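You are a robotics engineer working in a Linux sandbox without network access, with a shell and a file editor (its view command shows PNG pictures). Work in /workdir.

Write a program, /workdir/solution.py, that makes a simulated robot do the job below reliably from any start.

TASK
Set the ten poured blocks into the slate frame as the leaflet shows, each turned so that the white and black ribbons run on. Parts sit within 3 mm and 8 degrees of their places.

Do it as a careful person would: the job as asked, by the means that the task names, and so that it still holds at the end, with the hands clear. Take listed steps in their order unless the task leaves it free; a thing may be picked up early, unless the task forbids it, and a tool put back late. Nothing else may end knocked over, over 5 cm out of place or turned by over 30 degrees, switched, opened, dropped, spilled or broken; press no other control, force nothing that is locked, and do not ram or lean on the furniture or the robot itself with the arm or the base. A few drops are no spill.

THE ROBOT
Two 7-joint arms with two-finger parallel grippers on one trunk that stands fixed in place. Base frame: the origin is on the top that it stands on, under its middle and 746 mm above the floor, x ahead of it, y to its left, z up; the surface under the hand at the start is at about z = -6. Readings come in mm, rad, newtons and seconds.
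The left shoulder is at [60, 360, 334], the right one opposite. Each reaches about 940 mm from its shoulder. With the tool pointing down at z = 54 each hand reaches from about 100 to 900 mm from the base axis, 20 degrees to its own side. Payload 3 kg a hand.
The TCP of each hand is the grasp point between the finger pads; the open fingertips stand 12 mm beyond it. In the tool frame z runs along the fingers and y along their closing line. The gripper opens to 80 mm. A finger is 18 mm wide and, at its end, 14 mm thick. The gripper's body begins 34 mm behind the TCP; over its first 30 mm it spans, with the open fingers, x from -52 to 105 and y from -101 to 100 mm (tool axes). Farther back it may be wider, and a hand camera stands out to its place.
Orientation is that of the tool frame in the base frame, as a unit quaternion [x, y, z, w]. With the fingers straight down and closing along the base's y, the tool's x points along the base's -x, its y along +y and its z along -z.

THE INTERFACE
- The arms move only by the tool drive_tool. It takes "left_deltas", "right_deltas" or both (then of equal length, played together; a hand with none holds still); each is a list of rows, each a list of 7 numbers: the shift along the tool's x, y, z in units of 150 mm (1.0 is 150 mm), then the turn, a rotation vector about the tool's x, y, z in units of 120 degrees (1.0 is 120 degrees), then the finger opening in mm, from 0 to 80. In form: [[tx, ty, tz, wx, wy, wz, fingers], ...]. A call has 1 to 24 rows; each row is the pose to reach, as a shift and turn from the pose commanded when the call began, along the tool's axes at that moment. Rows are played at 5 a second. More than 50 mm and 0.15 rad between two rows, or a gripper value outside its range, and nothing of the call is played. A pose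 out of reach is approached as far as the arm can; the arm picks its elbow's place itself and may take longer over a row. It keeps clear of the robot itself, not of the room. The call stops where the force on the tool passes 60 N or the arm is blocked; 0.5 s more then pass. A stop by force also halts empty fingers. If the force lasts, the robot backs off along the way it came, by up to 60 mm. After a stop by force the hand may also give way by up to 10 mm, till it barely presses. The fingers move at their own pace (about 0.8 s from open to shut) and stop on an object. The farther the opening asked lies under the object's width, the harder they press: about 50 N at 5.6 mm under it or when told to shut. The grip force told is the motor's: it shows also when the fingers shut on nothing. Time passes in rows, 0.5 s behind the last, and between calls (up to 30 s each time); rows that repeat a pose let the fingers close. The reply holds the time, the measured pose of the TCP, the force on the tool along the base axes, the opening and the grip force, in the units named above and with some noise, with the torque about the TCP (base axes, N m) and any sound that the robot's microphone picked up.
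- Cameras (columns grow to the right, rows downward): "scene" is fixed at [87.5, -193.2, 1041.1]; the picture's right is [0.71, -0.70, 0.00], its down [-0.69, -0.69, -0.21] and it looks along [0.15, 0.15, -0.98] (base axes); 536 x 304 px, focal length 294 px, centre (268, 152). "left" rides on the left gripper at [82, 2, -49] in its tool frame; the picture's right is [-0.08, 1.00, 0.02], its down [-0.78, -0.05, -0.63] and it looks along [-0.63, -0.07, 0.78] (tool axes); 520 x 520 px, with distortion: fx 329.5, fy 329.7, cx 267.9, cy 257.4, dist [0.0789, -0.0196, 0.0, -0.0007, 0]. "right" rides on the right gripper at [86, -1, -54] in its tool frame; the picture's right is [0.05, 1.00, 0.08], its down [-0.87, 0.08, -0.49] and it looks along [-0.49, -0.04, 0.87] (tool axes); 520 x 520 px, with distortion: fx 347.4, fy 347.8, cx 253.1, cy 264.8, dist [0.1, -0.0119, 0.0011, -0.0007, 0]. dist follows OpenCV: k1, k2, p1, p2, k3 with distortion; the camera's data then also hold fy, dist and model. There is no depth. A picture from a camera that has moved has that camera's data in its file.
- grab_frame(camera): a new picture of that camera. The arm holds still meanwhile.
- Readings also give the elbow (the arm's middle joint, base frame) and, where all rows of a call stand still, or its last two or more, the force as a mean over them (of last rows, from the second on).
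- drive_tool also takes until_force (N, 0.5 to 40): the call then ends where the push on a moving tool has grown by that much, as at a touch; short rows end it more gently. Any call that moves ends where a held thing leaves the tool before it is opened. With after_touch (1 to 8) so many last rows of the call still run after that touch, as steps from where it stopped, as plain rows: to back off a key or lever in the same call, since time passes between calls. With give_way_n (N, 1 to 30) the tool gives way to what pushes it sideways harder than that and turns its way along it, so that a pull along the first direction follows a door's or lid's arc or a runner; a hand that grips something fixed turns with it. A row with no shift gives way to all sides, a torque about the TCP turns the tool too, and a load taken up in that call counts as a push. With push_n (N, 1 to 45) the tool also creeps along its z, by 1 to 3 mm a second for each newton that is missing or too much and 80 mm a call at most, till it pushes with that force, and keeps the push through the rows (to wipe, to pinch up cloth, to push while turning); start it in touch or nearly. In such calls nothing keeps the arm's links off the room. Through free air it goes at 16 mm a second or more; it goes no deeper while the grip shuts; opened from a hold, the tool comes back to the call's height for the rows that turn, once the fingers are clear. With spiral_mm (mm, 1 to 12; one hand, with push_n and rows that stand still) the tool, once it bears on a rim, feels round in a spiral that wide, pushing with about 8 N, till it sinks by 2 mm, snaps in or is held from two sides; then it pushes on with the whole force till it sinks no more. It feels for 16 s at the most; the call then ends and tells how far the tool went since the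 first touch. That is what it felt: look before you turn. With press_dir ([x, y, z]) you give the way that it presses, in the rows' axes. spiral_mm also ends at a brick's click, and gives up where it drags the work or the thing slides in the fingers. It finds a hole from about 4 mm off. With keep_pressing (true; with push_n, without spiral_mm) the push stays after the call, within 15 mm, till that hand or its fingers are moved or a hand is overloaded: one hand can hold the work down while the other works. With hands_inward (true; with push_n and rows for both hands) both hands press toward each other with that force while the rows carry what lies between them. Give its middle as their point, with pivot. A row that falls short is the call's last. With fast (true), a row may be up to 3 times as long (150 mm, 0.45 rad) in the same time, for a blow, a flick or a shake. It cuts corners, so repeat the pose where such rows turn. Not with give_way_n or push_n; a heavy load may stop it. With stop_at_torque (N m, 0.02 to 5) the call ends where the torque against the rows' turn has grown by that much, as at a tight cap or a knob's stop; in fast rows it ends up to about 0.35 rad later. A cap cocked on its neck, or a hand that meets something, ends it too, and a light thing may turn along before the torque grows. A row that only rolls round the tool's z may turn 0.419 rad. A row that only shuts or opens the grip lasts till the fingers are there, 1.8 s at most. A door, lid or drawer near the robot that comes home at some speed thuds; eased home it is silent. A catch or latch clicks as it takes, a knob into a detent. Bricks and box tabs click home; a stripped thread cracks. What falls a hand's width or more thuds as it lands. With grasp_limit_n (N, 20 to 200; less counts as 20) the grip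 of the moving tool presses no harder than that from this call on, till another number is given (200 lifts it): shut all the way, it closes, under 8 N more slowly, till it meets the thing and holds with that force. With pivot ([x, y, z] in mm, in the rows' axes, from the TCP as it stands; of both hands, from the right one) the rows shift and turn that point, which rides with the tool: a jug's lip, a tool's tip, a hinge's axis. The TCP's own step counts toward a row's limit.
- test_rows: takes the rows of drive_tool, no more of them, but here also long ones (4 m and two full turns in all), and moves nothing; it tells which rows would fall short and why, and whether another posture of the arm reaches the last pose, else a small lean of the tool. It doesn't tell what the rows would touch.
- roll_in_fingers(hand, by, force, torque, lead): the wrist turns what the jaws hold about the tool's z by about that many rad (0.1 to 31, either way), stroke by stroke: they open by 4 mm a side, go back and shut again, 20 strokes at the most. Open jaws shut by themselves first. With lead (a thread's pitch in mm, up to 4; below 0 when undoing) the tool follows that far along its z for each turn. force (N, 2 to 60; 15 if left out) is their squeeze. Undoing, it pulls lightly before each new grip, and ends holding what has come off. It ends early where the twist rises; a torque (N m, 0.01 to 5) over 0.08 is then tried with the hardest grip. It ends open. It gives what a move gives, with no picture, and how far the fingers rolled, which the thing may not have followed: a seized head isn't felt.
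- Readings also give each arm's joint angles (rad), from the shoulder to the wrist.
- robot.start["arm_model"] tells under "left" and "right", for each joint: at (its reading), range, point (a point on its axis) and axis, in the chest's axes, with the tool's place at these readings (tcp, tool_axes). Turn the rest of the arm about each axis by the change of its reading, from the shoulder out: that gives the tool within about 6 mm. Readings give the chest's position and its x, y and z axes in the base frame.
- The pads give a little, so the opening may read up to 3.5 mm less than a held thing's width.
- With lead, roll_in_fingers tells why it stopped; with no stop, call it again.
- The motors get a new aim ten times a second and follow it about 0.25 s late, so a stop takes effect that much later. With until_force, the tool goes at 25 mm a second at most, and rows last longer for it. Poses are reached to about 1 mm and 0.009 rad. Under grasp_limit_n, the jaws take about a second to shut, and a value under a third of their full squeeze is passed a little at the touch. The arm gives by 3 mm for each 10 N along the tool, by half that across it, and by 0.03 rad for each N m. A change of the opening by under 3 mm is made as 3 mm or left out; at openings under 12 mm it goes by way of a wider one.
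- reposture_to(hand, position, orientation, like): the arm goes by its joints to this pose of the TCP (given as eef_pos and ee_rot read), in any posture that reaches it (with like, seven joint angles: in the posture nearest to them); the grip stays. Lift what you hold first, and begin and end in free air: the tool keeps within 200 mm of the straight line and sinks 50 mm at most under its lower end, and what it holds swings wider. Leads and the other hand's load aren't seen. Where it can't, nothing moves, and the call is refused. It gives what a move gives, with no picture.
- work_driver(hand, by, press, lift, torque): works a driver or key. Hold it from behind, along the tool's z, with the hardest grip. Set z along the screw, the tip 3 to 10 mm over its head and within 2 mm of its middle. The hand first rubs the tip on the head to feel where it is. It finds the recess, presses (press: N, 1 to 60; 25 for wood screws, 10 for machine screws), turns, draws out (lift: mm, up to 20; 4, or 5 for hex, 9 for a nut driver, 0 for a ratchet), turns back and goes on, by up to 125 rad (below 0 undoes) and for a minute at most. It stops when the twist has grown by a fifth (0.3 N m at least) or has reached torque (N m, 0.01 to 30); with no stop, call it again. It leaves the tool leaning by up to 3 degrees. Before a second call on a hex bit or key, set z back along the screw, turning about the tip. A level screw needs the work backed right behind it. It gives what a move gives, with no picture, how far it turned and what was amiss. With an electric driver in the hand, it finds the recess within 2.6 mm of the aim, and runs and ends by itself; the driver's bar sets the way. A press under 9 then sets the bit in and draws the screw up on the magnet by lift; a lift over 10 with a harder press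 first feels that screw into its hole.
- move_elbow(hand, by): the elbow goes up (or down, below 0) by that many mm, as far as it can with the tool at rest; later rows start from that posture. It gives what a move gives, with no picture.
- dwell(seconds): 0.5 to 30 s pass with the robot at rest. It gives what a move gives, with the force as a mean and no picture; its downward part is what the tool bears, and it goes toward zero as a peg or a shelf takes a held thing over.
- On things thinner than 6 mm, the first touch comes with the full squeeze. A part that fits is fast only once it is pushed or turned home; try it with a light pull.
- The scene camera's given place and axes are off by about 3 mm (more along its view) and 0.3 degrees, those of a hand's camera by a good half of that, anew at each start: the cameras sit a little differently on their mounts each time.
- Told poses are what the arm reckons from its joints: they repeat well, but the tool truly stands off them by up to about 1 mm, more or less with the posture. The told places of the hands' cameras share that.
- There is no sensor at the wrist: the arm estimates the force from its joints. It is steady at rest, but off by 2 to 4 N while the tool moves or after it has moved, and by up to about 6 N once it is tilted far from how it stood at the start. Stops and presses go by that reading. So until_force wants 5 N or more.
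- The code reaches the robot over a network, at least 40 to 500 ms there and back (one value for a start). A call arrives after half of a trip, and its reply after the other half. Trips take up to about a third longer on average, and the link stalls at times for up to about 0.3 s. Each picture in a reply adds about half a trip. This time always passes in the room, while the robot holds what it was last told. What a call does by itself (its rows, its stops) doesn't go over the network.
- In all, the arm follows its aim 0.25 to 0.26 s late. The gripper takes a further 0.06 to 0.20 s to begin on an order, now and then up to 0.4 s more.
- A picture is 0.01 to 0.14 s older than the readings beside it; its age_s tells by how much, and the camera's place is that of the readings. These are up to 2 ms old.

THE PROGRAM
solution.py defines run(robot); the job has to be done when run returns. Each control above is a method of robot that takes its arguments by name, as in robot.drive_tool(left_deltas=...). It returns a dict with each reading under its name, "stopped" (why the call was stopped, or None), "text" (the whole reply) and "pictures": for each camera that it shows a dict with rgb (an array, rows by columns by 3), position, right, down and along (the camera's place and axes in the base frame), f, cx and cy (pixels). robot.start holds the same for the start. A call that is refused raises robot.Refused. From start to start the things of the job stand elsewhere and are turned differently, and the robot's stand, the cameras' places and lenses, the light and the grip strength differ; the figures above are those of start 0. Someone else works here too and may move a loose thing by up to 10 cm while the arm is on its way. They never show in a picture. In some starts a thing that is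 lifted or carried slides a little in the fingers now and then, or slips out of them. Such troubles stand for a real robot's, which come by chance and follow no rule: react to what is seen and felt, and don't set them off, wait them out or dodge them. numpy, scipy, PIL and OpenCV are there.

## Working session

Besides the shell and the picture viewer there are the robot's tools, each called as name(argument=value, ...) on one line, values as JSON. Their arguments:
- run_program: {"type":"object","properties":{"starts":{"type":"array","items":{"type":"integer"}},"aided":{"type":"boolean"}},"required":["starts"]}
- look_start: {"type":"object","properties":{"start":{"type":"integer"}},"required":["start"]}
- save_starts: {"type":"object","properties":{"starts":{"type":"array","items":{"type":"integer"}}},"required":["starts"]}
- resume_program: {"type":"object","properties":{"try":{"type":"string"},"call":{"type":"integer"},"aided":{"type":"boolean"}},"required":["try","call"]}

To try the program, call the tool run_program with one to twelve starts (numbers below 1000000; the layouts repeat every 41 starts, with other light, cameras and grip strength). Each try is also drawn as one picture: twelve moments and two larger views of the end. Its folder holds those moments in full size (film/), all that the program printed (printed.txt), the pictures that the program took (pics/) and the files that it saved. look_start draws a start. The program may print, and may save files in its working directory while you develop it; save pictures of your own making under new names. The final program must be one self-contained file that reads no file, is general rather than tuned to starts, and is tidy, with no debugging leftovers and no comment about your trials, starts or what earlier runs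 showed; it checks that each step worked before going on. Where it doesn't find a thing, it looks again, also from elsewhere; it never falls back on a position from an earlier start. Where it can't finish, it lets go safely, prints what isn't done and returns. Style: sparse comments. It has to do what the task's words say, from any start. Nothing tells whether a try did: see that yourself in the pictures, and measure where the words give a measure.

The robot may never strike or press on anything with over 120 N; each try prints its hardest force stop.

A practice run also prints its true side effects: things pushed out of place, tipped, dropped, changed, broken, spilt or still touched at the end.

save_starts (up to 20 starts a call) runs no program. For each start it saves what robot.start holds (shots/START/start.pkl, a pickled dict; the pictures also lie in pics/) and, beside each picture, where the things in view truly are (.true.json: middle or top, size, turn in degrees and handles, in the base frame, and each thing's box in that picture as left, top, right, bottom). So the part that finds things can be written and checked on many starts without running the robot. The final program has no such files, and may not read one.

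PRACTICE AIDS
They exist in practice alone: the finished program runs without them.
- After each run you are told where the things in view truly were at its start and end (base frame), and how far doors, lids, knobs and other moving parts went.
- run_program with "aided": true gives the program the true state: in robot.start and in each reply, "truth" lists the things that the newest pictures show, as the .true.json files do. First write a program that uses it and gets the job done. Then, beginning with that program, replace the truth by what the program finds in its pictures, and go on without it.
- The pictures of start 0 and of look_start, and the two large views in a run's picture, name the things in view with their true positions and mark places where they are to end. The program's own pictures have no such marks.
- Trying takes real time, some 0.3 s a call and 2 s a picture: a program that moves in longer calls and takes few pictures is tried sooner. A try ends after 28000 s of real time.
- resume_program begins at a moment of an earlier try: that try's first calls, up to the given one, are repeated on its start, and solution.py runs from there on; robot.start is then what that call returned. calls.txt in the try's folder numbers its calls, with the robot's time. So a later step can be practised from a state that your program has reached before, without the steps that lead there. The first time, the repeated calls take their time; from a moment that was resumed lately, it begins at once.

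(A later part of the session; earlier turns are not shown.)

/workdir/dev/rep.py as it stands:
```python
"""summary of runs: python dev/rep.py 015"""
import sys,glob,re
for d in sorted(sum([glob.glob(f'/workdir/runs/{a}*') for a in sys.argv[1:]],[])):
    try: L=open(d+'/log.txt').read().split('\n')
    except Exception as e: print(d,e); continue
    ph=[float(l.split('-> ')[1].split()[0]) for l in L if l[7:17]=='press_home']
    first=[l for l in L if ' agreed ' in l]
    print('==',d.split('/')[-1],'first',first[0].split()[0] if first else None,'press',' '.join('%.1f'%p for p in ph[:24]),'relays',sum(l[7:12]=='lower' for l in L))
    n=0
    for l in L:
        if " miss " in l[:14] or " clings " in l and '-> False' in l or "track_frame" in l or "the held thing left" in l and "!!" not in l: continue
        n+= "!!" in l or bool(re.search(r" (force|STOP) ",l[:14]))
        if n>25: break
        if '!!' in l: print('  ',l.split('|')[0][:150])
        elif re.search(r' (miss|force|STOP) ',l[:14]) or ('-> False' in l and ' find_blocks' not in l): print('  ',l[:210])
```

run_program(starts=[837,6,7,8,11,14,15,17,21,29,31,34], aided=true)

```text
start 837: the program ran to its end; ended at 475 s after 282 calls; force stops 0; side effects: none; picture: runs/048_start837/film.png
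truly, at the start (base frame, mm): slate frame middle [296.0, 62.0, 4.0], turned 58.0 degrees; low purple block middle [98.0, -127.0, 3.0], turned 4.0 degrees; tall purple block middle [578.0, 336.0, 11.0], turned -31.0 degrees; tall blue block middle [410.0, -17.0, 11.0], turned 149.0 degrees; low blue block middle [453.0, 440.0, 3.0], turned 54.0 degrees; low green block middle [742.0, 236.0, 3.0], turned 145.0 degrees; tall green block middle [523.0, 273.0, 11.0], turned -116.0 degrees; tall yellow block middle [134.0, 139.0, 11.0], turned -53.0 degrees; low yellow block middle [269.0, -152.0, 3.0], turned -100.0 degrees; low red block middle [568.0, 104.0, 3.0], turned -27.0 degrees; tall red block middle [463.0, 213.0, 11.0], turned -101.0 degrees; leaflet middle [569.0, -109.0, 122.0], turned -135.0 degrees
truly, at the end (base frame, mm): slate frame middle [297.0, 62.0, 4.0], turned 58.0 degrees; low purple block middle [212.0, -10.0, 14.0], turned 58.0 degrees; tall purple block middle [257.0, -38.0, 21.0], turned 58.0 degrees; tall blue block middle [241.0, 36.0, 21.0], turned 58.0 degrees; low blue block middle [285.0, 7.0, 14.0], turned 58.0 degrees; low green block middle [268.0, 80.0, 14.0], turned 58.0 degrees; tall green block middle [314.0, 52.0, 21.0], turned 58.0 degrees; tall yellow block middle [297.0, 125.0, 21.0], turned 58.0 degrees; low yellow block middle [341.0, 97.0, 14.0], turned 58.0 degrees; low red block middle [326.0, 170.0, 14.0], turned 58.0 degrees; tall red block middle [370.0, 142.0, 21.0], turned 58.0 degrees
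All ten blocks sit in the frame as the leaflet shows.
t 475 cpu 23 pics 53 (np.float64(32.5), 233, 'right', 'drive<drive<aim<insert')

start 6: the program ran to its end; ended at 501 s after 299 calls; force stops 0; side effects: none; picture: runs/048_start6/film.png
truly, at the start (base frame, mm): slate frame middle [350.0, 167.0, 8.0], turned -128.0 degrees; low purple block middle [304.0, 494.0, 7.0], turned -14.0 degrees; tall purple block middle [150.0, 229.0, 15.0], turned 100.0 degrees; tall blue block middle [235.0, 324.0, 15.0], turned 84.0 degrees; low blue block middle [105.0, -32.0, 7.0], turned -170.0 degrees; low green block middle [578.0, 390.0, 7.0], turned -100.0 degrees; tall green block middle [261.0, -17.0, 15.0], turned 5.0 degrees; tall yellow block middle [658.0, 332.0, 15.0], turned 158.0 degrees; low yellow block middle [555.0, 212.0, 7.0], turned 16.0 degrees; low red block middle [268.0, -151.0, 7.0], turned 32.0 degrees; tall red block middle [0.0, 150.0, 15.0], turned 152.0 degrees; leaflet middle [594.0, 1.0, 136.0], turned -127.0 degrees
truly, at the end (base frame, mm): slate frame middle [350.0, 167.0, 8.0], turned -128.0 degrees; low purple block middle [446.0, 235.0, 19.0], turned -128.0 degrees; tall purple block middle [401.0, 269.0, 27.0], turned -128.0 degrees; tall blue block middle [412.0, 190.0, 27.0], turned -128.0 degrees; low blue block middle [367.0, 224.0, 19.0], turned -127.0 degrees; low green block middle [377.0, 145.0, 19.0], turned -128.0 degrees; tall green block middle [333.0, 179.0, 27.0], turned -127.0 degrees; tall yellow block middle [344.0, 102.0, 27.0], turned -127.0 degrees; low yellow block middle [299.0, 135.0, 19.0], turned -128.0 degrees; low red block middle [310.0, 57.0, 19.0], turned -127.0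 degrees; tall red block middle [265.0, 92.0, 27.0], turned -127.0 degrees
Setback: the tall purple block was not caught
All ten blocks sit in the frame as the leaflet shows.
t 501 cpu 41 pics 56 (np.float64(23.8), 65, 'right', 'drive<drive<pick')

start 7: the program ran to its end; ended at 460 s after 303 calls; force stops 0; side effects: none; picture: runs/048_start7/film.png
truly, at the start (base frame, mm): slate frame middle [416.0, 218.0, 9.0], turned -133.0 degrees; low purple block middle [578.0, 342.0, 8.0], turned -2.0 degrees; tall purple block middle [547.0, 181.0, 16.0], turned 57.0 degrees; tall blue block middle [181.0, -44.0, 16.0], turned 65.0 degrees; low blue block middle [680.0, 309.0, 8.0], turned -2.0 degrees; low green block middle [93.0, 229.0, 8.0], turned -2.0 degrees; tall green block middle [182.0, 115.0, 16.0], turned -78.0 degrees; tall yellow block middle [465.0, 64.0, 16.0], turned -121.0 degrees; low yellow block middle [229.0, 294.0, 8.0], turned 0.0 degrees; low red block middle [414.0, 460.0, 8.0], turned -78.0 degrees; tall red block middle [309.0, 63.0, 16.0], turned -76.0 degrees; leaflet middle [628.0, -25.0, 143.0], turned -135.0 degrees
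truly, at the end (base frame, mm): slate frame middle [416.0, 218.0, 9.0], turned -133.0 degrees; low purple block middle [511.0, 271.0, 19.0], turned -133.0 degrees; tall purple block middle [473.0, 306.0, 26.0], turned -133.0 degrees; tall blue block middle [474.0, 233.0, 26.0], turned -133.0 degrees; low blue block middle [438.0, 269.0, 19.0], turned -133.0 degrees; low green block middle [440.0, 196.0, 19.0], turned -133.0 degrees; tall green block middle [402.0, 230.0, 26.0], turned -133.0 degrees; tall yellow block middle [404.0, 158.0, 26.0], turned -134.0 degrees; low yellow block middle [366.0, 193.0, 19.0], turned -133.0 degrees; low red block middle [369.0, 120.0, 19.0], turned -133.0 degrees; tall red block middle [331.0, 156.0, 26.0], turned -133.0 degrees
Setback: the left hand fell short: stopped in row 5 (left hand): the held thing left the tool; the commanded pose is now the measured one
All ten blocks sit in the frame as the leaflet shows.
t 460 cpu 33 pics 59 (np.float64(35.9), 298, 'right', 'drive<drive<move<go')

start 8: the program ran to its end; ended at 393 s after 267 calls; force stops 0; side effects: none; picture: runs/048_start8/film.png
truly, at the start (base frame, mm): slate frame middle [345.0, 241.0, 2.0], turned -42.0 degrees; low purple block middle [133.0, 160.0, 2.0], turned -125.0 degrees; tall purple block middle [574.0, 518.0, 9.0], turned -16.0 degrees; low green block middle [361.0, 507.0, 2.0], turned 70.0 degrees; tall yellow block middle [518.0, 311.0, 9.0], turned 61.0 degrees; low yellow block middle [539.0, 436.0, 2.0], turned -27.0 degrees; low red block middle [412.0, 334.0, 2.0], turned -53.0 degrees; tall red block middle [95.0, 77.0, 9.0], turned -41.0 degrees; leaflet middle [613.0, 121.0, 129.0], turned -132.0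 degrees
truly, at the end (base frame, mm): slate frame middle [345.0, 242.0, 2.0], turned -42.0 degrees; low purple block middle [291.0, 336.0, 13.0], turned -42.0 degrees; tall purple block middle [255.0, 297.0, 20.0], turned -42.0 degrees; tall blue block middle [329.0, 301.0, 20.0], turned -42.0 degrees; low blue block middle [294.0, 263.0, 13.0], turned -42.0 degrees; low green block middle [367.0, 266.0, 13.0], turned -42.0 degrees; tall green block middle [332.0, 228.0, 20.0], turned -42.0 degrees; tall yellow block middle [405.0, 231.0, 20.0], turned -42.0 degrees; low yellow block middle [370.0, 193.0, 13.0], turned -42.0 degrees; low red block middle [444.0, 196.0, 13.0], turned -42.0 degrees; tall red block middle [409.0, 158.0, 20.0], turned -42.0 degrees
All ten blocks sit in the frame as the leaflet shows.
t 393 cpu 29 pics 46 (np.float64(17.8), 53, 'right', 'drive<drive<press_home')

start 11: the program ran to its end; ended at 372 s after 265 calls; force stops 0; side effects: none; picture: runs/048_start11/film.png
truly, at the start (base frame, mm): slate frame middle [405.0, 287.0, 3.0], turned -48.0 degrees; low purple block middle [476.0, 431.0, 3.0], turned -100.0 degrees; tall purple block middle [695.0, 274.0, 10.0], turned -13.0 degrees; tall blue block middle [289.0, -62.0, 10.0], turned -43.0 degrees; low blue block middle [607.0, 157.0, 3.0], turned 154.0 degrees; low green block middle [151.0, 167.0, 3.0], turned 111.0 degrees; tall green block middle [682.0, 445.0, 10.0], turned -173.0 degrees; tall yellow block middle [282.0, 102.0, 10.0], turned -154.0 degrees; low yellow block middle [237.0, -111.0, 3.0], turned -56.0 degrees; low red block middle [621.0, 275.0, 3.0], turned -175.0 degrees; tall red block middle [515.0, 119.0, 10.0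], turned 130.0 degrees; leaflet middle [625.0, -37.0, 125.0], turned -136.0 degrees
truly, at the end (base frame, mm): slate frame middle [405.0, 287.0, 3.0], turned -48.0 degrees; low purple block middle [362.0, 383.0, 13.0], turned -48.0 degrees; tall purple block middle [325.0, 349.0, 20.0], turned -48.0 degrees; tall blue block middle [395.0, 345.0, 20.0], turned -48.0 degrees; low blue block middle [359.0, 312.0, 13.0], turned -48.0 degrees; low green block middle [428.0, 307.0, 13.0], turned -48.0 degrees; tall green block middle [391.0, 275.0, 20.0], turned -49.0 degrees; tall yellow block middle [462.0, 270.0, 20.0], turned -48.0 degrees; low yellow block middle [425.0, 237.0, 13.0], turned -48.0 degrees; low red block middle [495.0, 232.0, 13.0], turned -49.0 degrees; tall red block middle [458.0, 199.0, 20.0], turned -49.0 degrees
All ten blocks sit in the frame as the leaflet shows.
t 372 cpu 29 pics 50 (np.float64(24.8), 161, 'right', 'set_fingers<pick<transfer')

start 14: the program ran to its end; ended at 520 s after 341 calls; force stops 0; side effects: none; picture: runs/048_start14/film.png
truly, at the start (base frame, mm): slate frame middle [331.0, 251.0, 3.0], turned -24.0 degrees; low purple block middle [488.0, 312.0, 2.0], turned -179.0 degrees; tall purple block middle [237.0, -14.0, 10.0], turned -130.0 degrees; tall blue block middle [490.0, 97.0, 10.0], turned 51.0 degrees; low blue block middle [588.0, 169.0, 2.0], turned 74.0 degrees; low green block middle [513.0, 536.0, 2.0], turned 62.0 degrees; tall green block middle [603.0, 355.0, 10.0], turned 6.0 degrees; tall yellow block middle [686.0, 451.0, 10.0], turned -33.0 degrees; low yellow block middle [49.0, 133.0, 2.0], turned -143.0 degrees; low red block middle [363.0, -45.0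, 2.0], turned -66.0 degrees; tall red block middle [293.0, 85.0, 10.0], turned 35.0 degrees; leaflet middle [642.0, -28.0, 133.0], turned -138.0 degrees
truly, at the end (base frame, mm): slate frame middle [332.0, 252.0, 3.0], turned -24.0 degrees; low purple block middle [251.0, 323.0, 13.0], turned -24.0 degrees; tall purple block middle [232.0, 276.0, 20.0], turned -24.0 degrees; tall blue block middle [299.0, 302.0, 20.0], turned -24.0 degrees; low blue block middle [278.0, 255.0, 13.0], turned -24.0 degrees; low green block middle [345.0, 281.0, 13.0], turned -24.0 degrees; tall green block middle [324.0, 235.0, 20.0], turned -24.0 degrees; tall yellow block middle [391.0, 260.0, 20.0], turned -24.0 degrees; low yellow block middle [371.0, 214.0, 13.0], turned -24.0 degrees; low red block middle [438.0, 239.0, 13.0], turned -24.0 degrees; tall red block middle [418.0, 193.0, 20.0], turned -24.0 degrees
Setback: the left hand fell short: stopped in row 8 (left hand): the held thing left the tool; the commanded pose is now the measured one
Setback: the right hand fell short: stopped in row 5 (right hand): the held thing left the tool; the commanded pose is now the measured one
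Setback: the right hand fell short: stopped in row 1 (right hand): the held thing left the tool; the commanded pose is now the measured one
All ten blocks sit in the frame as the leaflet shows.
t 520 cpu 55 pics 68 (np.float64(26.2), 157, 'right', 'drive<drive<pick')

start 15: the program ran to its end; ended at 499 s after 344 calls; force stops 0; side effects: none; picture: runs/048_start15/film.png
truly, at the start (base frame, mm): slate frame middle [477.0, 165.0, 7.0], turned -148.0 degrees; low purple block middle [562.0, 332.0, 6.0], turned 99.0 degrees; tall purple block middle [447.0, 401.0, 14.0], turned -38.0 degrees; tall blue block middle [230.0, -61.0, 14.0], turned -1.0 degrees; low blue block middle [46.0, 233.0, 6.0], turned 143.0 degrees; low green block middle [779.0, 317.0, 6.0], turned 166.0 degrees; tall green block middle [163.0, -11.0, 14.0], turned 5.0 degrees; tall yellow block middle [343.0, -13.0, 14.0], turned 105.0 degrees; low yellow block middle [196.0, 166.0, 6.0], turned 79.0 degrees; low red block middle [394.0, 356.0, 6.0], turned -132.0 degrees; tall red block middle [632.0, 260.0, 14.0], turned 20.0 degrees; leaflet middle [550.0, -61.0, 139.0], turned -138.0 degrees
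truly, at the end (base frame, mm): slate frame middle [477.0, 165.0, 7.0], turned -148.0 degrees; low purple block middle [582.0, 192.0, 17.0], turned -148.0 degrees; tall purple block middle [555.0, 236.0, 24.0], turned -147.0 degrees; tall blue block middle [538.0, 165.0, 24.0], turned -148.0 degrees; low blue block middle [510.0, 209.0, 17.0], turned -149.0 degrees; low green block middle [494.0, 137.0, 17.0], turned -148.0 degrees; tall green block middle [466.0, 181.0, 24.0], turned -148.0 degrees; tall yellow block middle [450.0, 110.0, 24.0], turned -148.0 degrees; low yellow block middle [423.0, 154.0, 17.0], turned -149.0 degrees; low red block middle [406.0, 84.0, 17.0], turned -148.0 degrees; tall red block middle [378.0, 127.0, 24.0], turned -149.0 degrees
Setback: there is no way to carry the low blue block
Setback: the right hand fell short: out of reach
All ten blocks sit in the frame as the leaflet shows.
t 499 cpu 46 pics 61 (np.float64(19.7), 311, 'left', 'set_fingers<let_go<insert<transfer')

start 17: the program ran to its end; ended at 349 s after 252 calls; force stops 0; side effects: none; picture: runs/048_start17/film.png
truly, at the start (base frame, mm): slate frame middle [296.0, 62.0, 4.0], turned 58.0 degrees; low purple block middle [98.0, -127.0, 3.0], turned 4.0 degrees; tall purple block middle [578.0, 336.0, 11.0], turned -31.0 degrees; tall blue block middle [410.0, -17.0, 11.0], turned 149.0 degrees; low blue block middle [453.0, 440.0, 3.0], turned 54.0 degrees; low green block middle [742.0, 236.0, 3.0], turned 145.0 degrees; tall green block middle [523.0, 273.0, 11.0], turned -116.0 degrees; tall yellow block middle [134.0, 139.0, 11.0], turned -53.0 degrees; low yellow block middle [269.0, -152.0, 3.0], turned -100.0 degrees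; low red block middle [568.0, 104.0, 3.0], turned -27.0 degrees; tall red block middle [463.0, 213.0, 11.0], turned -101.0 degrees; leaflet middle [569.0, -109.0, 122.0], turned -135.0 degrees
truly, at the end (base frame, mm): slate frame middle [296.0, 62.0, 4.0], turned 58.0 degrees; low purple block middle [212.0, -10.0, 14.0], turned 57.0 degrees; tall purple block middle [257.0, -38.0, 21.0], turned 58.0 degrees; tall blue block middle [240.0, 35.0, 21.0], turned 58.0 degrees; low blue block middle [285.0, 7.0, 14.0], turned 58.0 degrees; low green block middle [267.0, 81.0, 14.0], turned 58.0 degrees; tall green block middle [313.0, 51.0, 21.0], turned 57.0 degrees; tall yellow block middle [296.0, 125.0, 21.0], turned 57.0 degrees; low yellow block middle [341.0, 96.0, 14.0], turned 58.0 degrees; low red block middle [325.0, 170.0, 14.0], turned 58.0 degrees; tall red block middle [370.0, 142.0, 21.0], turned 58.0 degrees
All ten blocks sit in the frame as the leaflet shows.
t 349 cpu 21 pics 46 (np.float64(31.8), 215, 'right', 'drive<drive<aim<insert')

start 21: the program ran to its end; ended at 523 s after 279 calls; force stops 0; side effects: none; picture: runs/048_start21/film.png
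truly, at the start (base frame, mm): slate frame middle [387.0, 263.0, 3.0], turned 144.0 degrees; low purple block middle [521.0, 452.0, 3.0], turned 10.0 degrees; tall purple block middle [497.0, 93.0, 10.0], turned -140.0 degrees; tall blue block middle [148.0, 21.0, 10.0], turned -27.0 degrees; low blue block middle [252.0, 91.0, 3.0], turned -152.0 degrees; low green block middle [279.0, -129.0, 3.0], turned 109.0 degrees; tall green block middle [364.0, -30.0, 10.0], turned -105.0 degrees; tall yellow block middle [676.0, 230.0, 10.0], turned -169.0 degrees; low yellow block middle [681.0, 435.0, 3.0], turned 163.0 degrees; low red block middle [618.0, 338.0, 3.0], turned -41.0 degrees; tall red block middle [801.0, 307.0, 10.0], turned 152.0 degrees; leaflet middle [574.0, -96.0, 117.0], turned -141.0 degrees
truly, at the end (base frame, mm): slate frame middle [387.0, 263.0, 3.0], turned 143.0 degrees; low purple block middle [456.0, 169.0, 14.0], turned 144.0 degrees; tall purple block middle [488.0, 213.0, 22.0], turned 143.0 degrees; tall blue block middle [410.0, 202.0, 22.0], turned 144.0 degrees; low blue block middle [444.0, 246.0, 14.0], turned 143.0 degrees; low green block middle [366.0, 235.0, 14.0], turned 144.0 degrees; tall green block middle [399.0, 281.0, 22.0], turned 143.0 degrees; tall yellow block middle [320.0, 268.0, 22.0], turned 144.0 degrees; low yellow block middle [354.0, 314.0, 14.0], turned 143.0 degrees; low red block middle [275.0, 302.0, 14.0], turned 143.0 degrees; tall red block middle [308.0, 347.0, 22.0], turned 143.0 degrees
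Setback: the low yellow block was not caught
All ten blocks sit in the frame as the leaflet shows.
t 522 cpu 36 pics 53 (np.float64(35.2), 101, 'left', 'set_fingers<pick<transfer')

start 29: the program ran to its end; ended at 350 s after 255 calls; force stops 0; side effects: none; picture: runs/048_start29/film.png
truly, at the start (base frame, mm): slate frame middle [384.0, 190.0, 7.0], turned -132.0 degrees; low purple block middle [510.0, 421.0, 7.0], turned 26.0 degrees; tall purple block middle [266.0, 328.0, 14.0], turned -139.0 degrees; tall blue block middle [266.0, -30.0, 14.0], turned 86.0 degrees; low blue block middle [103.0, -71.0, 7.0], turned 97.0 degrees; low green block middle [306.0, 391.0, 7.0], turned 20.0 degrees; tall green block middle [690.0, 399.0, 14.0], turned 128.0 degrees; tall yellow block middle [509.0, 143.0, 14.0], turned -88.0 degrees; low yellow block middle [519.0, 525.0, 7.0], turned 168.0 degrees; low red block middle [192.0, 169.0, 7.0], turned 0.0 degrees; tall red block middle [211.0, 77.0, 14.0], turned 134.0 degrees; leaflet middle [619.0, 10.0, 133.0], turned -131.0 degrees
truly, at the end (base frame, mm): slate frame middle [384.0, 190.0, 7.0], turned -132.0 degrees; low purple block middle [486.0, 250.0, 18.0], turned -132.0 degrees; tall purple block middle [444.0, 288.0, 26.0], turned -132.0 degrees; tall blue block middle [448.0, 209.0, 26.0], turned -132.0 degrees; low blue block middle [406.0, 246.0, 18.0], turned -132.0 degrees; low green block middle [411.0, 166.0, 18.0], turned -132.0 degrees; tall green block middle [368.0, 204.0, 26.0], turned -132.0 degrees; tall yellow block middle [372.0, 124.0, 26.0], turned -132.0 degrees; low yellow block middle [330.0, 162.0, 18.0], turned -132.0 degrees; low red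 block middle [336.0, 82.0, 18.0], turned -132.0 degrees; tall red block middle [294.0, 121.0, 26.0], turned -132.0 degrees
All ten blocks sit in the frame as the leaflet shows.
t 350 cpu 21 pics 49 (np.float64(25.5), 225, 'right', 'drive<drive<move<go')

start 31: the program ran to its end; ended at 482 s after 285 calls; force stops 0; side effects: none; picture: runs/048_start31/film.png
truly, at the start (base frame, mm): slate frame middle [428.0, 172.0, 8.0], turned -149.0 degrees; low purple block middle [-26.0, 125.0, 7.0], turned -83.0 degrees; tall purple block middle [494.0, 472.0, 14.0], turned 5.0 degrees; tall blue block middle [184.0, -110.0, 14.0], turned 69.0 degrees; low blue block middle [642.0, 461.0, 7.0], turned 25.0 degrees; low green block middle [503.0, 365.0, 7.0], turned -66.0 degrees; tall green block middle [285.0, 369.0, 14.0], turned 40.0 degrees; tall yellow block middle [248.0, 198.0, 14.0], turned 108.0 degrees; low yellow block middle [595.0, 264.0, 7.0], turned 77.0 degrees; low red block middle [216.0, 18.0, 7.0], turned 94.0 degrees; tall red block middle [269.0, 280.0, 14.0], turned 93.0 degrees; leaflet middle [626.0, -3.0, 140.0], turned -137.0 degrees
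truly, at the end (base frame, mm): slate frame middle [427.0, 172.0, 8.0], turned -149.0 degrees; low purple block middle [529.0, 197.0, 18.0], turned -149.0 degrees; tall purple block middle [503.0, 239.0, 25.0], turned -149.0 degrees; tall blue block middle [487.0, 171.0, 25.0], turned -149.0 degrees; low blue block middle [460.0, 214.0, 18.0], turned -149.0 degrees; low green block middle [444.0, 146.0, 18.0], turned -149.0 degrees; tall green block middle [418.0, 188.0, 25.0], turned -149.0 degrees; tall yellow block middle [401.0, 120.0, 25.0], turned -149.0 degrees; low yellow block middle [375.0, 162.0, 18.0], turned -149.0 degrees; low red block middle [359.0, 93.0, 18.0], turned -149.0 degrees; tall red block middle [332.0, 137.0, 25.0], turned -149.0 degrees
All ten blocks sit in the frame as the leaflet shows.
t 482 cpu 32 pics 54 (np.float64(43.2), 89, 'left', 'set_fingers<pick<transfer')

start 34: the program ran to its end; ended at 878 s after 488 calls; force stops 0; side effects: none; picture: runs/048_start34/film.png
truly, at the start (base frame, mm): slate frame middle [278.0, 330.0, 5.0], turned -178.0 degrees; low purple block middle [481.0, 110.0, 4.0], turned 54.0 degrees; tall purple block middle [419.0, 497.0, 12.0], turned 157.0 degrees; tall blue block middle [454.0, 600.0, 12.0], turned -175.0 degrees; low blue block middle [255.0, 472.0, 4.0], turned 24.0 degrees; low green block middle [263.0, 590.0, 4.0], turned 113.0 degrees; tall green block middle [168.0, -115.0, 12.0], turned 11.0 degrees; tall yellow block middle [104.0, 102.0, 12.0], turned -84.0 degrees; low yellow block middle [400.0, 61.0, 4.0], turned 177.0 degrees; low red block middle [151.0, 555.0, 4.0], turned 39.0 degrees; tall red block middle [365.0, 183.0, 12.0], turned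 -136.0 degrees; leaflet middle [632.0, 343.0, 118.0], turned -88.0 degrees
truly, at the end (base frame, mm): slate frame middle [315.0, 326.0, 5.0], turned -177.0 degrees; low purple block middle [424.0, 298.0, 15.0], turned -177.0 degrees; tall purple block middle [422.0, 352.0, 23.0], turned -177.0 degrees; tall blue block middle [371.0, 295.0, 23.0], turned -177.0 degrees; low blue block middle [367.0, 348.0, 15.0], turned -177.0 degrees; low green block middle [316.0, 291.0, 15.0], turned -177.0 degrees; tall green block middle [314.0, 346.0, 23.0], turned -177.0 degrees; tall yellow block middle [263.0, 289.0, 23.0], turned -177.0 degrees; low yellow block middle [261.0, 343.0, 15.0], turned -177.0 degrees; low red block middle [209.0, 286.0, 15.0], turned -177.0 degrees; tall red block middle [207.0, 340.0, 23.0], turned -177.0 degrees
Setback: the right hand fell short: stopped in row 4 (right hand): the held thing left the tool; the commanded pose is now the measured one
Setback: the right hand fell short: stopped in row 3 (right hand): the held thing left the tool; the commanded pose is now the measured one
Setback: the right hand fell short: stopped in row 5 (right hand): the held thing left the tool; the commanded pose is now the measured one
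Setback: the right hand fell short: stopped in row 5 (right hand): the held thing left the tool; the commanded pose is now the measured one
Setback: the left hand fell short: stopped in row 5 (left hand): the held thing left the tool; the commanded pose is now the measured one
Setback: the left hand fell short: stopped in row 5 (left hand): the held thing left the tool; the commanded pose is now the measured one
All ten blocks sit in the frame as the leaflet shows.
t 878 cpu 82 pics 102 (np.float64(48.0), 487, 'left', 'swing<park<park_both<inspect')
```

```bash
cd /workdir && python dev/rep.py 048 | cut -c1-230; echo; grep -n -B12 -A14 "no way to carry" runs/048_start15/log.txt | cut -c1-260
```

```text
== 048_start11 first 58.3 press 1.8 2.1 5.7 1.6 1.8 1.8 0.1 0.2 0.5 0.6 0.5 relays 0
    210.0 pick [9 T(38 right [2, 0, 0, False] 57 False)] -> False  
== 048_start14 first 58.5 press 2.6 1.6 2.0 1.8 2.1 1.1 1.2 0.6 1.3 0.5 relays 1
    133.7 !! work the left hand fell short: stopped in row 8 (left hand): the held thing left the tool; the commanded pose is now the measured one 
    389.2 !! pick the right hand fell short: stopped in row 5 (right hand): the held thing left the tool; the commanded pose is now the measured one 
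    458.4 !! work the right hand fell short: stopped in row 1 (right hand): the held thing left the tool; the commanded pose is now the measured one 
== 048_start15 first 48.9 press 2.3 2.1 1.0 1.1 0.8 0.5 0.7 0.8 0.6 0.2 relays 3
    139.7 !! set_down there is no way to carry the low blue block 
    141.6 !! set_down there is no way to carry the low blue block 
    141.6 !! set_down there is no way to carry the low blue block 
    141.6 !! set_down there is no way to carry the low blue block 
    141.6 !! set_down there is no way to carry the low blue block 
    141.6 !! set_down there is no way to carry the low blue block 
    141.6 !! set_down there is no way to carry the low blue block 
    141.6 !! set_down there is no way to carry the low blue block 
    141.6 !! set_down there is no way to carry the low blue block 
    141.6 !! set_down there is no way to carry the low blue block 
    231.8 !! pick the right hand fell short: out of reach 
== 048_start17 first 48.5 press 3.0 1.8 2.9 1.6 2.8 0.6 1.1 2.6 1.2 1.3 relays 0
== 048_start21 first 71.1 press 2.0 2.6 1.9 0.6 0.7 1.4 0.5 0.9 0.4 0.7 relays 1
    130.3 !! pick the low yellow block was not caught 
    142.6 pick [7 T(55 left [1, -0.3, 0, False] 62 False)] -> False  
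== 048_start29 first 47.6 press 2.3 1.1 1.9 1.0 1.1 0.3 1.1 1.3 0.7 0.9 relays 0
    240.4 pick [5 T(66 left [3, 0, 0, False] 62 False)] -> False  
    247.0 pick [5 T(64 left [3, 0, 0, False] 62 False)] -> False  
== 048_start31 first 68.3 press 2.0 1.3 0.8 1.6 0.8 0.2 0.4 1.4 0.8 0.7 relays 1
     73.6 locate_block [v13 8] -> False S[0.08 0.09] [216.51  18.51  -3.2    1.63   0.     0.  ]err[93.51 -6.49 -1.89 -1.46] tilt0
     73.6 pick [8 T(53 right [3, 0.3, 0, False] 57 False)] -> False  
    257.1 force left lower g None [240.7   58.4   15.7   -1.04   0.26] [-4.7, 2.5, 21.5] [ 0.2   0.46  0.68  2.62 -0.7   0.53  0.49]
== 048_start34 first 47.4 press 7.1 2.0 0.3 1.7 0.1 1.7 2.1 0.4 1.2 0.3 0.7 relays 3
     64.2 !! work the right hand fell short: stopped in row 4 (right hand): the held thing left the tool; the commanded pose is now the measured one 
    141.8 !! work the right hand fell short: stopped in row 3 (right hand): the held thing left the tool; the commanded pose is now the measured one 
    197.0 !! pick the right hand fell short: stopped in row 5 (right hand): the held thing left the tool; the commanded pose is now the measured one 
    328.4 !! pick the right hand fell short: stopped in row 5 (right hand): the held thing left the tool; the commanded pose is now the measured one 
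    719.5 !! pick the left hand fell short: stopped in row 5 (left hand): the held thing left the tool; the commanded pose is now the measured one 
    775.5 !! pick the left hand fell short: stopped in row 5 (left hand): the held thing left the tool; the commanded pose is now the measured one 
== 048_start6 first 58.3 press 2.2 2.9 1.8 1.4 0.4 0.8 0.6 1.4 1.2 0.6 relays 2
    440.0 !! pick the tall purple block was not caught 
== 048_start7 first 53.6 press 1.3 1.9 2.1 1.6 1.4 7.1 1.1 0.9 1.1 0.3 1.7 relays 1
    211.4 !! work the left hand fell short: stopped in row 5 (left hand): the held thing left the tool; the commanded pose is now the measured one 
    242.0 pick [0 T(61 left [2, 0, 0, False] 58 False)] -> False  
    253.3 pick [0 T(64 left [2, 0, 0, False] 58 False)] -> False  
== 048_start8 first 55.1 press 2.4 2.7 1.8 2.1 1.6 0.5 0.7 0.9 1.2 0.9 relays 1
== 048_start837 first 63.1 press 2.3 3.2 3.6 2.5 2.7 0.6 1.4 7.5 7.1 1.7 6.5 0.6 1.4 relays 0

40- 120.5 press_home [left [494.05 137.35  29.93  -1.01   0.  ]] -> 0.97  [ 0.15 -0.45  0.97  0.    0.  ][0.2, 0.7, -0.6]
41- 122.9 clings [v20 L(4 [ 0.87  0.31 12.91] [ 0.1  -0.23  0.49])] -> False S[0.20 0.20] 
42- 122.9 find_blocks [[v20] True] ->  S[0.57 0.48 0.73 0.74 0.71 0.72 0.71 0.73] [0.91 0.92 0.93 0.94 0.9  0.93 0.94 0.92 0.92 0.9 ] missing []
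43- 122.9 locate_block [v20 4] -> True S[0.57 0.48 0.73 0.74 0.71 0.72 0.71 0.73] [494.37 136.82   9.81  -2.58   0.     0.  ]err[ 0.37 -0.18  1.41  0.39] tilt0
44- 122.9 track_frame [[v20]] -> True S[0.86 0.86 0.65 0.39 0.65 0.56] [476.95 165.56 211.74  -1.93  43.98] err[-0.05  0.56 -0.27]
45- 122.9 confirm [4 v20] -> None  
46- 122.9 find_blocks [[]] ->  S[] [0.91 0.92 0.93 0.94 0.9  0.93 0.94 0.92 0.92 0.9 ] missing []
47- 127.3 agreed  -> None  
48- 127.3 agreed  -> T(155 left [1, 0.85, 14, True] 58 False)  
49- 133.1 find_blocks [[v21] False] ->  S[0.69 0.73] [0.91 0.92 0.93 0.94 0.9  0.93 0.94 0.92 0.92 0.9 ] missing []
50- 133.1 locate_block [v21 3] -> True S[0.69 0.73] [ 45.26 233.87  -3.78   2.51   0.     0.  ]err[-0.74  0.87 -1.18  0.73] tilt0
51- 139.7 pick [3 T(155 left [1, 0.85, 14, True] 58 False)] -> True  
52: 139.7 !! set_down there is no way to carry the low blue block | t: 139.7 ; left_eef_pos: [32.8, 207.4, 71.1] ; left_ee_rot: [0.813, 0.411, 0.368, -0.187] ; left_contact_force: [-1.6, -0.2, -0.4] ; left_moment: [0.19, -0.17, -0.39] ; left_opening: 43.3 ; le
53: 141.6 !! set_down there is no way to carry the low blue block | t: 141.6 ; left_eef_pos: [32.5, 207.6, 78.2] ; left_ee_rot: [0.813, 0.411, 0.369, -0.186] ; left_contact_force: [0.6, 0.7, 0.2] ; left_moment: [0.06, -0.03, -0.29] ; left_opening: 43.3 ; left_
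54: 141.6 !! set_down there is no way to carry the low blue block | t: 141.6 ; left_eef_pos: [32.5, 207.6, 78.2] ; left_ee_rot: [0.813, 0.411, 0.369, -0.186] ; left_contact_force: [0.6, 0.7, 0.2] ; left_moment: [0.06, -0.03, -0.29] ; left_opening: 43.3 ; left_
55: 141.6 !! set_down there is no way to carry the low blue block | t: 141.6 ; left_eef_pos: [32.5, 207.6, 78.2] ; left_ee_rot: [0.813, 0.411, 0.369, -0.186] ; left_contact_force: [0.6, 0.7, 0.2] ; left_moment: [0.06, -0.03, -0.29] ; left_opening: 43.3 ; left_
56: 141.6 !! set_down there is no way to carry the low blue block | t: 141.6 ; left_eef_pos: [32.5, 207.6, 78.2] ; left_ee_rot: [0.813, 0.411, 0.369, -0.186] ; left_contact_force: [0.6, 0.7, 0.2] ; left_moment: [0.06, -0.03, -0.29] ; left_opening: 43.3 ; left_
57: 141.6 !! set_down there is no way to carry the low blue block | t: 141.6 ; left_eef_pos: [32.5, 207.6, 78.2] ; left_ee_rot: [0.813, 0.411, 0.369, -0.186] ; left_contact_force: [0.6, 0.7, 0.2] ; left_moment: [0.06, -0.03, -0.29] ; left_opening: 43.3 ; left_
58: 141.6 !! set_down there is no way to carry the low blue block | t: 141.6 ; left_eef_pos: [32.5, 207.6, 78.2] ; left_ee_rot: [0.813, 0.411, 0.369, -0.186] ; left_contact_force: [0.6, 0.7, 0.2] ; left_moment: [0.06, -0.03, -0.29] ; left_opening: 43.3 ; left_
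59: 141.6 !! set_down there is no way to carry the low blue block | t: 141.6 ; left_eef_pos: [32.5, 207.6, 78.2] ; left_ee_rot: [0.813, 0.411, 0.369, -0.186] ; left_contact_force: [0.6, 0.7, 0.2] ; left_moment: [0.06, -0.03, -0.29] ; left_opening: 43.3 ; left_
60: 141.6 !! set_down there is no way to carry the low blue block | t: 141.6 ; left_eef_pos: [32.5, 207.6, 78.2] ; left_ee_rot: [0.813, 0.411, 0.369, -0.186] ; left_contact_force: [0.6, 0.7, 0.2] ; left_moment: [0.06, -0.03, -0.29] ; left_opening: 43.3 ; left_
61: 141.6 !! set_down there is no way to carry the low blue block | t: 141.6 ; left_eef_pos: [32.5, 207.6, 78.2] ; left_ee_rot: [0.813, 0.411, 0.369, -0.186] ; left_contact_force: [0.6, 0.7, 0.2] ; left_moment: [0.06, -0.03, -0.29] ; left_opening: 43.3 ; left_
62- 149.7 clings [v22 L(3 [ 3.94  0.   21.33] [-0.    0.18  0.  ])] -> False S[0.22 0.21] 
63- 149.7 lower [[ 43.56 222.61  -1.93  -3.78   0.     0.  ]] -> None  
64- 149.7 put_back [] -> None  
65- 149.7 free_hands [] -> None  
66- 162.9 miss left drive move [196.49 627.68 521.87  -1.1    0.45] [-1.29 -0.08  4.03  0.37 -0.07] [ 1.59 -1.69 -0.25  2.1  -0.87  3.12 -0.29] [-0.6, -1.5, -0.9]
67- 164.0 miss left drive move [196.49 627.68 521.87  -1.1    0.45] [-1.39 -0.08  3.83  0.26 -0.18] [ 1.59 -1.69 -0.25  2.1  -0.87  3.12 -0.29] [-0.3, -0.1, -1.3]
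68- 170.7 track_frame [[v23 v24]] -> True S[0.76 0.76 0.50 0.45 0.53 0.34] [477.22 165.03 211.76  -1.65  43.98] err[ 0.22  0.03 -0.26]
69- 170.7 find_blocks [[v23 v24] True] ->  S[0.70 0.70 0.62 0.61 0.77 0.74 0.84 0.84] [0.91 0.92 0.93 0.94 0.91 0.93 0.94 0.92 0.96 0.9 ] missing [3]
70- 176.6 track_frame [[v25]] -> True S[0.90 0.90 0.64 0.37 0.59 0.33] [476.74 165.54 211.75  -1.71  43.98] err[-0.26  0.54 -0.26]
71- 176.6 find_blocks [[v25] True] ->  S[0.90 0.92 0.56 0.64 0.62 0.68 0.90 0.92] [0.93 0.92 0.93 0.94 0.91 0.93 0.94 0.92 0.96 0.9 ] missing [3]
72- 181.0 inspect [[[v23 v24]]] -> None  {8, 4, 7}
73- 181.0 find_blocks [[v23 v24]] ->  S[0.79 0.79 0.77 0.74 0.84 0.84] [0.93 0.92 0.93 0.94 0.91 0.93 0.94 0.92 0.96 0.9 ] missing [3]
74- 181.0 lumps [[v23 v24]] -> [[428.   144.    23.29]] S[] 
75- 185.4 find_blocks [[v26]] ->  S[] [0.93 0.92 0.93 0.94 0.91 0.93 0.94 0.92 0.96 0.9 ] missing [3]
```

```bash
cd /workdir && for s in 6 21; do grep -n -B8 -A3 "was not caught" runs/048_start$s/log.txt | cut -c1-330; echo; done; grep -n -B8 -A5 "out of reach" runs/048_start15/log.txt | cut -c1-700
```

```text
143- 422.1 find_blocks [[v46] True] ->  S[0.73 0.72 0.71 0.73 0.45 0.53 0.50 0.50] [0.94 0.89 0.96 0.93 0.96 0.94 0.93 0.93 0.94 0.92] missing []
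144- 422.1 locate_block [v46 2] -> True S[0.73 0.72 0.71 0.73 0.45 0.53 0.50 0.50] [411.43 190.41   9.61  -2.23   0.     0.  ]err[-0.57  0.41 -0.25 -0.05] tilt0
145- 422.1 track_frame [[v46]] -> True S[0.90 0.90 0.38 0.22 0.32 0.36] [349.58 167.66 232.32  -3.26  47.66] err[-0.42  0.66  0.3 ]
146- 422.1 confirm [2 v46] -> None  
147- 422.1 find_blocks [[]] ->  S[] [0.94 0.89 0.96 0.93 0.96 0.94 0.93 0.93 0.94 0.92] missing []
148- 425.9 agreed  -> T(71 right [0, -0.15, 0, False] 62 False)  
149- 431.5 find_blocks [[v47] False] ->  S[0.65 0.66] [0.94 0.89 0.96 0.93 0.96 0.94 0.93 0.93 0.94 0.92] missing []
150- 431.5 locate_block [v47 1] -> True S[0.65 0.66] [149.62 229.24  -2.82   1.75   0.     0.  ]err[-0.38  0.24 -0.68  0.54] tilt0
151: 440.0 !! pick the tall purple block was not caught | t: 440.0 ; left_eef_pos: [342.5, 257.3, 521.3] ; left_ee_rot: [0.136, 0.967, 0.044, -0.213] ; left_contact_force: [-1.5, -0.2, -2.1] ; left_moment: [-0.09, 0.07, -0.05] ; left_opening: 54.2 ; left_finger_force: 0.0 ; left_joint angles: [0.346, -0.478, 0.002, 2.021, 0.002,
152- 440.0 free_hands [] -> None  
153- 443.0 track_frame [[v48 v49]] -> True S[0.87 0.87 0.57 0.35 0.55 0.34] [349.41 167.55 232.59  -3.77  47.66] err[-0.59  0.55  0.57]
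154- 443.0 find_blocks [[v48 v49] True] ->  S[0.75 0.74 0.68 0.67 0.75 0.75 0.68 0.68] [0.95 0.93 0.96 0.96 0.96 0.94 0.95 0.94 0.95 0.94] missing []

18- 101.8 find_blocks [[v14] True] ->  S[0.69 0.67 0.54 0.55 0.68 0.69] [0.95 0.94 0.93 0.9  0.91 0.92 0.93 0.89 0.87 0.86] missing []
19- 101.8 locate_block [v14 8] -> True S[0.69 0.67 0.54 0.55 0.68 0.69] [275.15 302.21   3.22   2.51   0.     0.  ]err[-0.85  0.21 -1.42 -0.39] tilt0
20- 101.8 track_frame [[v14]] -> True S[0.83 0.83 0.59 0.32 0.80 0.63] [386.67 263.41 143.36  -8.26  47.88] err[-0.33  0.41 -0.65]
21- 101.8 confirm [8 v14] -> None  
22- 101.8 find_blocks [[]] ->  S[] [0.95 0.94 0.93 0.9  0.91 0.92 0.93 0.89 0.87 0.86] missing []
23- 114.9 agreed  -> T(49 left [2, 0.3, 0, False] 62 False)  
24- 120.3 find_blocks [[v15] False] ->  S[0.63 0.65] [0.95 0.94 0.93 0.9  0.91 0.92 0.93 0.9  0.87 0.86] missing []
25- 120.3 locate_block [v15 7] -> True S[0.63 0.65] [681.15 434.77  -9.48   2.83   0.     0.  ]err[ 0.15 -0.23 -3.12 -0.69] tilt0
26: 130.3 !! pick the low yellow block was not caught | t: 130.3 ; left_eef_pos: [682.4, 433.7, 73.9] ; left_ee_rot: [0.15, 0.977, 0.022, -0.147] ; left_contact_force: [-0.8, -1.6, -0.8] ; left_moment: [0.12, -0.01, 0.05] ; left_opening: 62.1 ; left_finger_force: 0.0 ; left_joint angles: [-0.054, 0.73, -0.042, 1.644, -0.096, 1.0
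27- 130.3 free_hands [] -> None  
28- 133.4 track_frame [[v16 v17]] -> True S[0.86 0.86 0.65 0.44 0.63 0.40] [386.85 263.26 143.5   -7.86  47.88] err[-0.15  0.26 -0.51]
29- 133.4 find_blocks [[v16 v17] True] ->  S[0.79 0.79 0.76 0.76 0.72 0.66 0.80 0.80] [0.95 0.94 0.93 0.94 0.91 0.92 0.95 0.9  0.88 0.86] missing []

96- 219.7 find_blocks [[]] ->  S[] [0.93 0.92 0.93 0.   0.91 0.93 0.94 0.92 0.96 0.9 ] missing []
97- 222.4 agreed  -> None  
98- 222.4 agreed  -> T(131 right [3, -0.35, -14, True] 58 False)  
99- 229.4 find_blocks [[v30] False] ->  S[0.65 0.66] [0.93 0.92 0.93 0.88 0.91 0.93 0.94 0.92 0.96 0.9 ] missing []
100- 229.4 locate_block [v30 3] -> True S[0.65 0.66] [ 44.2  223.39  -2.15   2.53   0.     0.  ]err[0.2  0.39 0.45 0.82] tilt0
101- 230.7 miss right drive move [ 34.95 210.27  35.21   7.24  -0.35] [ 0.05  0.73 27.49 -0.17  0.07] [ 1.05  0.59  0.53  2.16 -1.32  0.46  1.71] [1.8, -0.8, 1.8]
102- 231.8 miss right drive move [ 34.95 210.27  35.21   7.24  -0.35] [ 0.25  0.73 27.39 -0.17  0.07] [ 1.05  0.59  0.53  2.16 -1.32  0.46  1.71] [1.7, -1.1, 1.9]
103- 231.8 miss right drive move [ 34.95 210.27  35.21   7.24  -0.35] [ 0.25  0.73 27.39 -0.17  0.07] [ 1.05  0.59  0.53  2.16 -1.32  0.46  1.71] [1.7, -1.1, 1.9]
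104: 231.8 !! pick the right hand fell short: out of reach | t: 231.8 ; left_eef_pos: [342.9, 256.7, 521.9] ; left_ee_rot: [0.138, 0.966, 0.046, -0.213] ; left_contact_force: [-1.2, 1.4, 1.7] ; left_mean force: [-1.19, 1.34, 1.68] ; left_moment: [-0.21, -0.15, -0.02] ; left_opening: 50.5 ; left_finger_force: 0.0 ; left_joint angles: [0.356, -0.476, -0.003, 2.018, -0.002, 2.04, 0.068] ; left_elbow: [-6.9, 385.0, 652.9] ; right_eef_pos: [35.2, 211.0, 62.6] ; right_ee_rot: [-0.452, 0.875, 0.08, 0.154] ; right_contact_force: [1.7, -1.1, 1.9] ; right_mean force: [1.65, -1.06, 1.94] ; right_moment: [0.17, 0.37, -0.09] ; right_opening: 58.1 ; right_finger_force: 0.0 ; right_joint angles: [1.049, 0.
105- 233.1 free_hands [] -> None  
106- 238.9 track_frame [[v31 v32]] -> True S[0.78 0.78 0.52 0.41 0.56 0.36] [477.02 165.47 211.71  -2.7   43.98] err[ 0.02  0.47 -0.31]
107- 238.9 find_blocks [[v31 v32] True] ->  S[0.67 0.67 0.83 0.82 0.83 0.83 0.77 0.77] [0.97 0.92 0.93 0.92 0.94 0.93 0.94 0.92 0.96 0.9 ] missing []
108- 238.9 inspect [[[v31 v32]]] -> None  {8, 4, 7}
109- 238.9 find_blocks [[v31 v32]] ->  S[0.75 0.72 0.71 0.70 0.83 0.82 0.77 0.77] [0.97 0.92 0.93 0.92 0.94 0.93 0.94 0.92 0.96 0.9 ] missing []
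```

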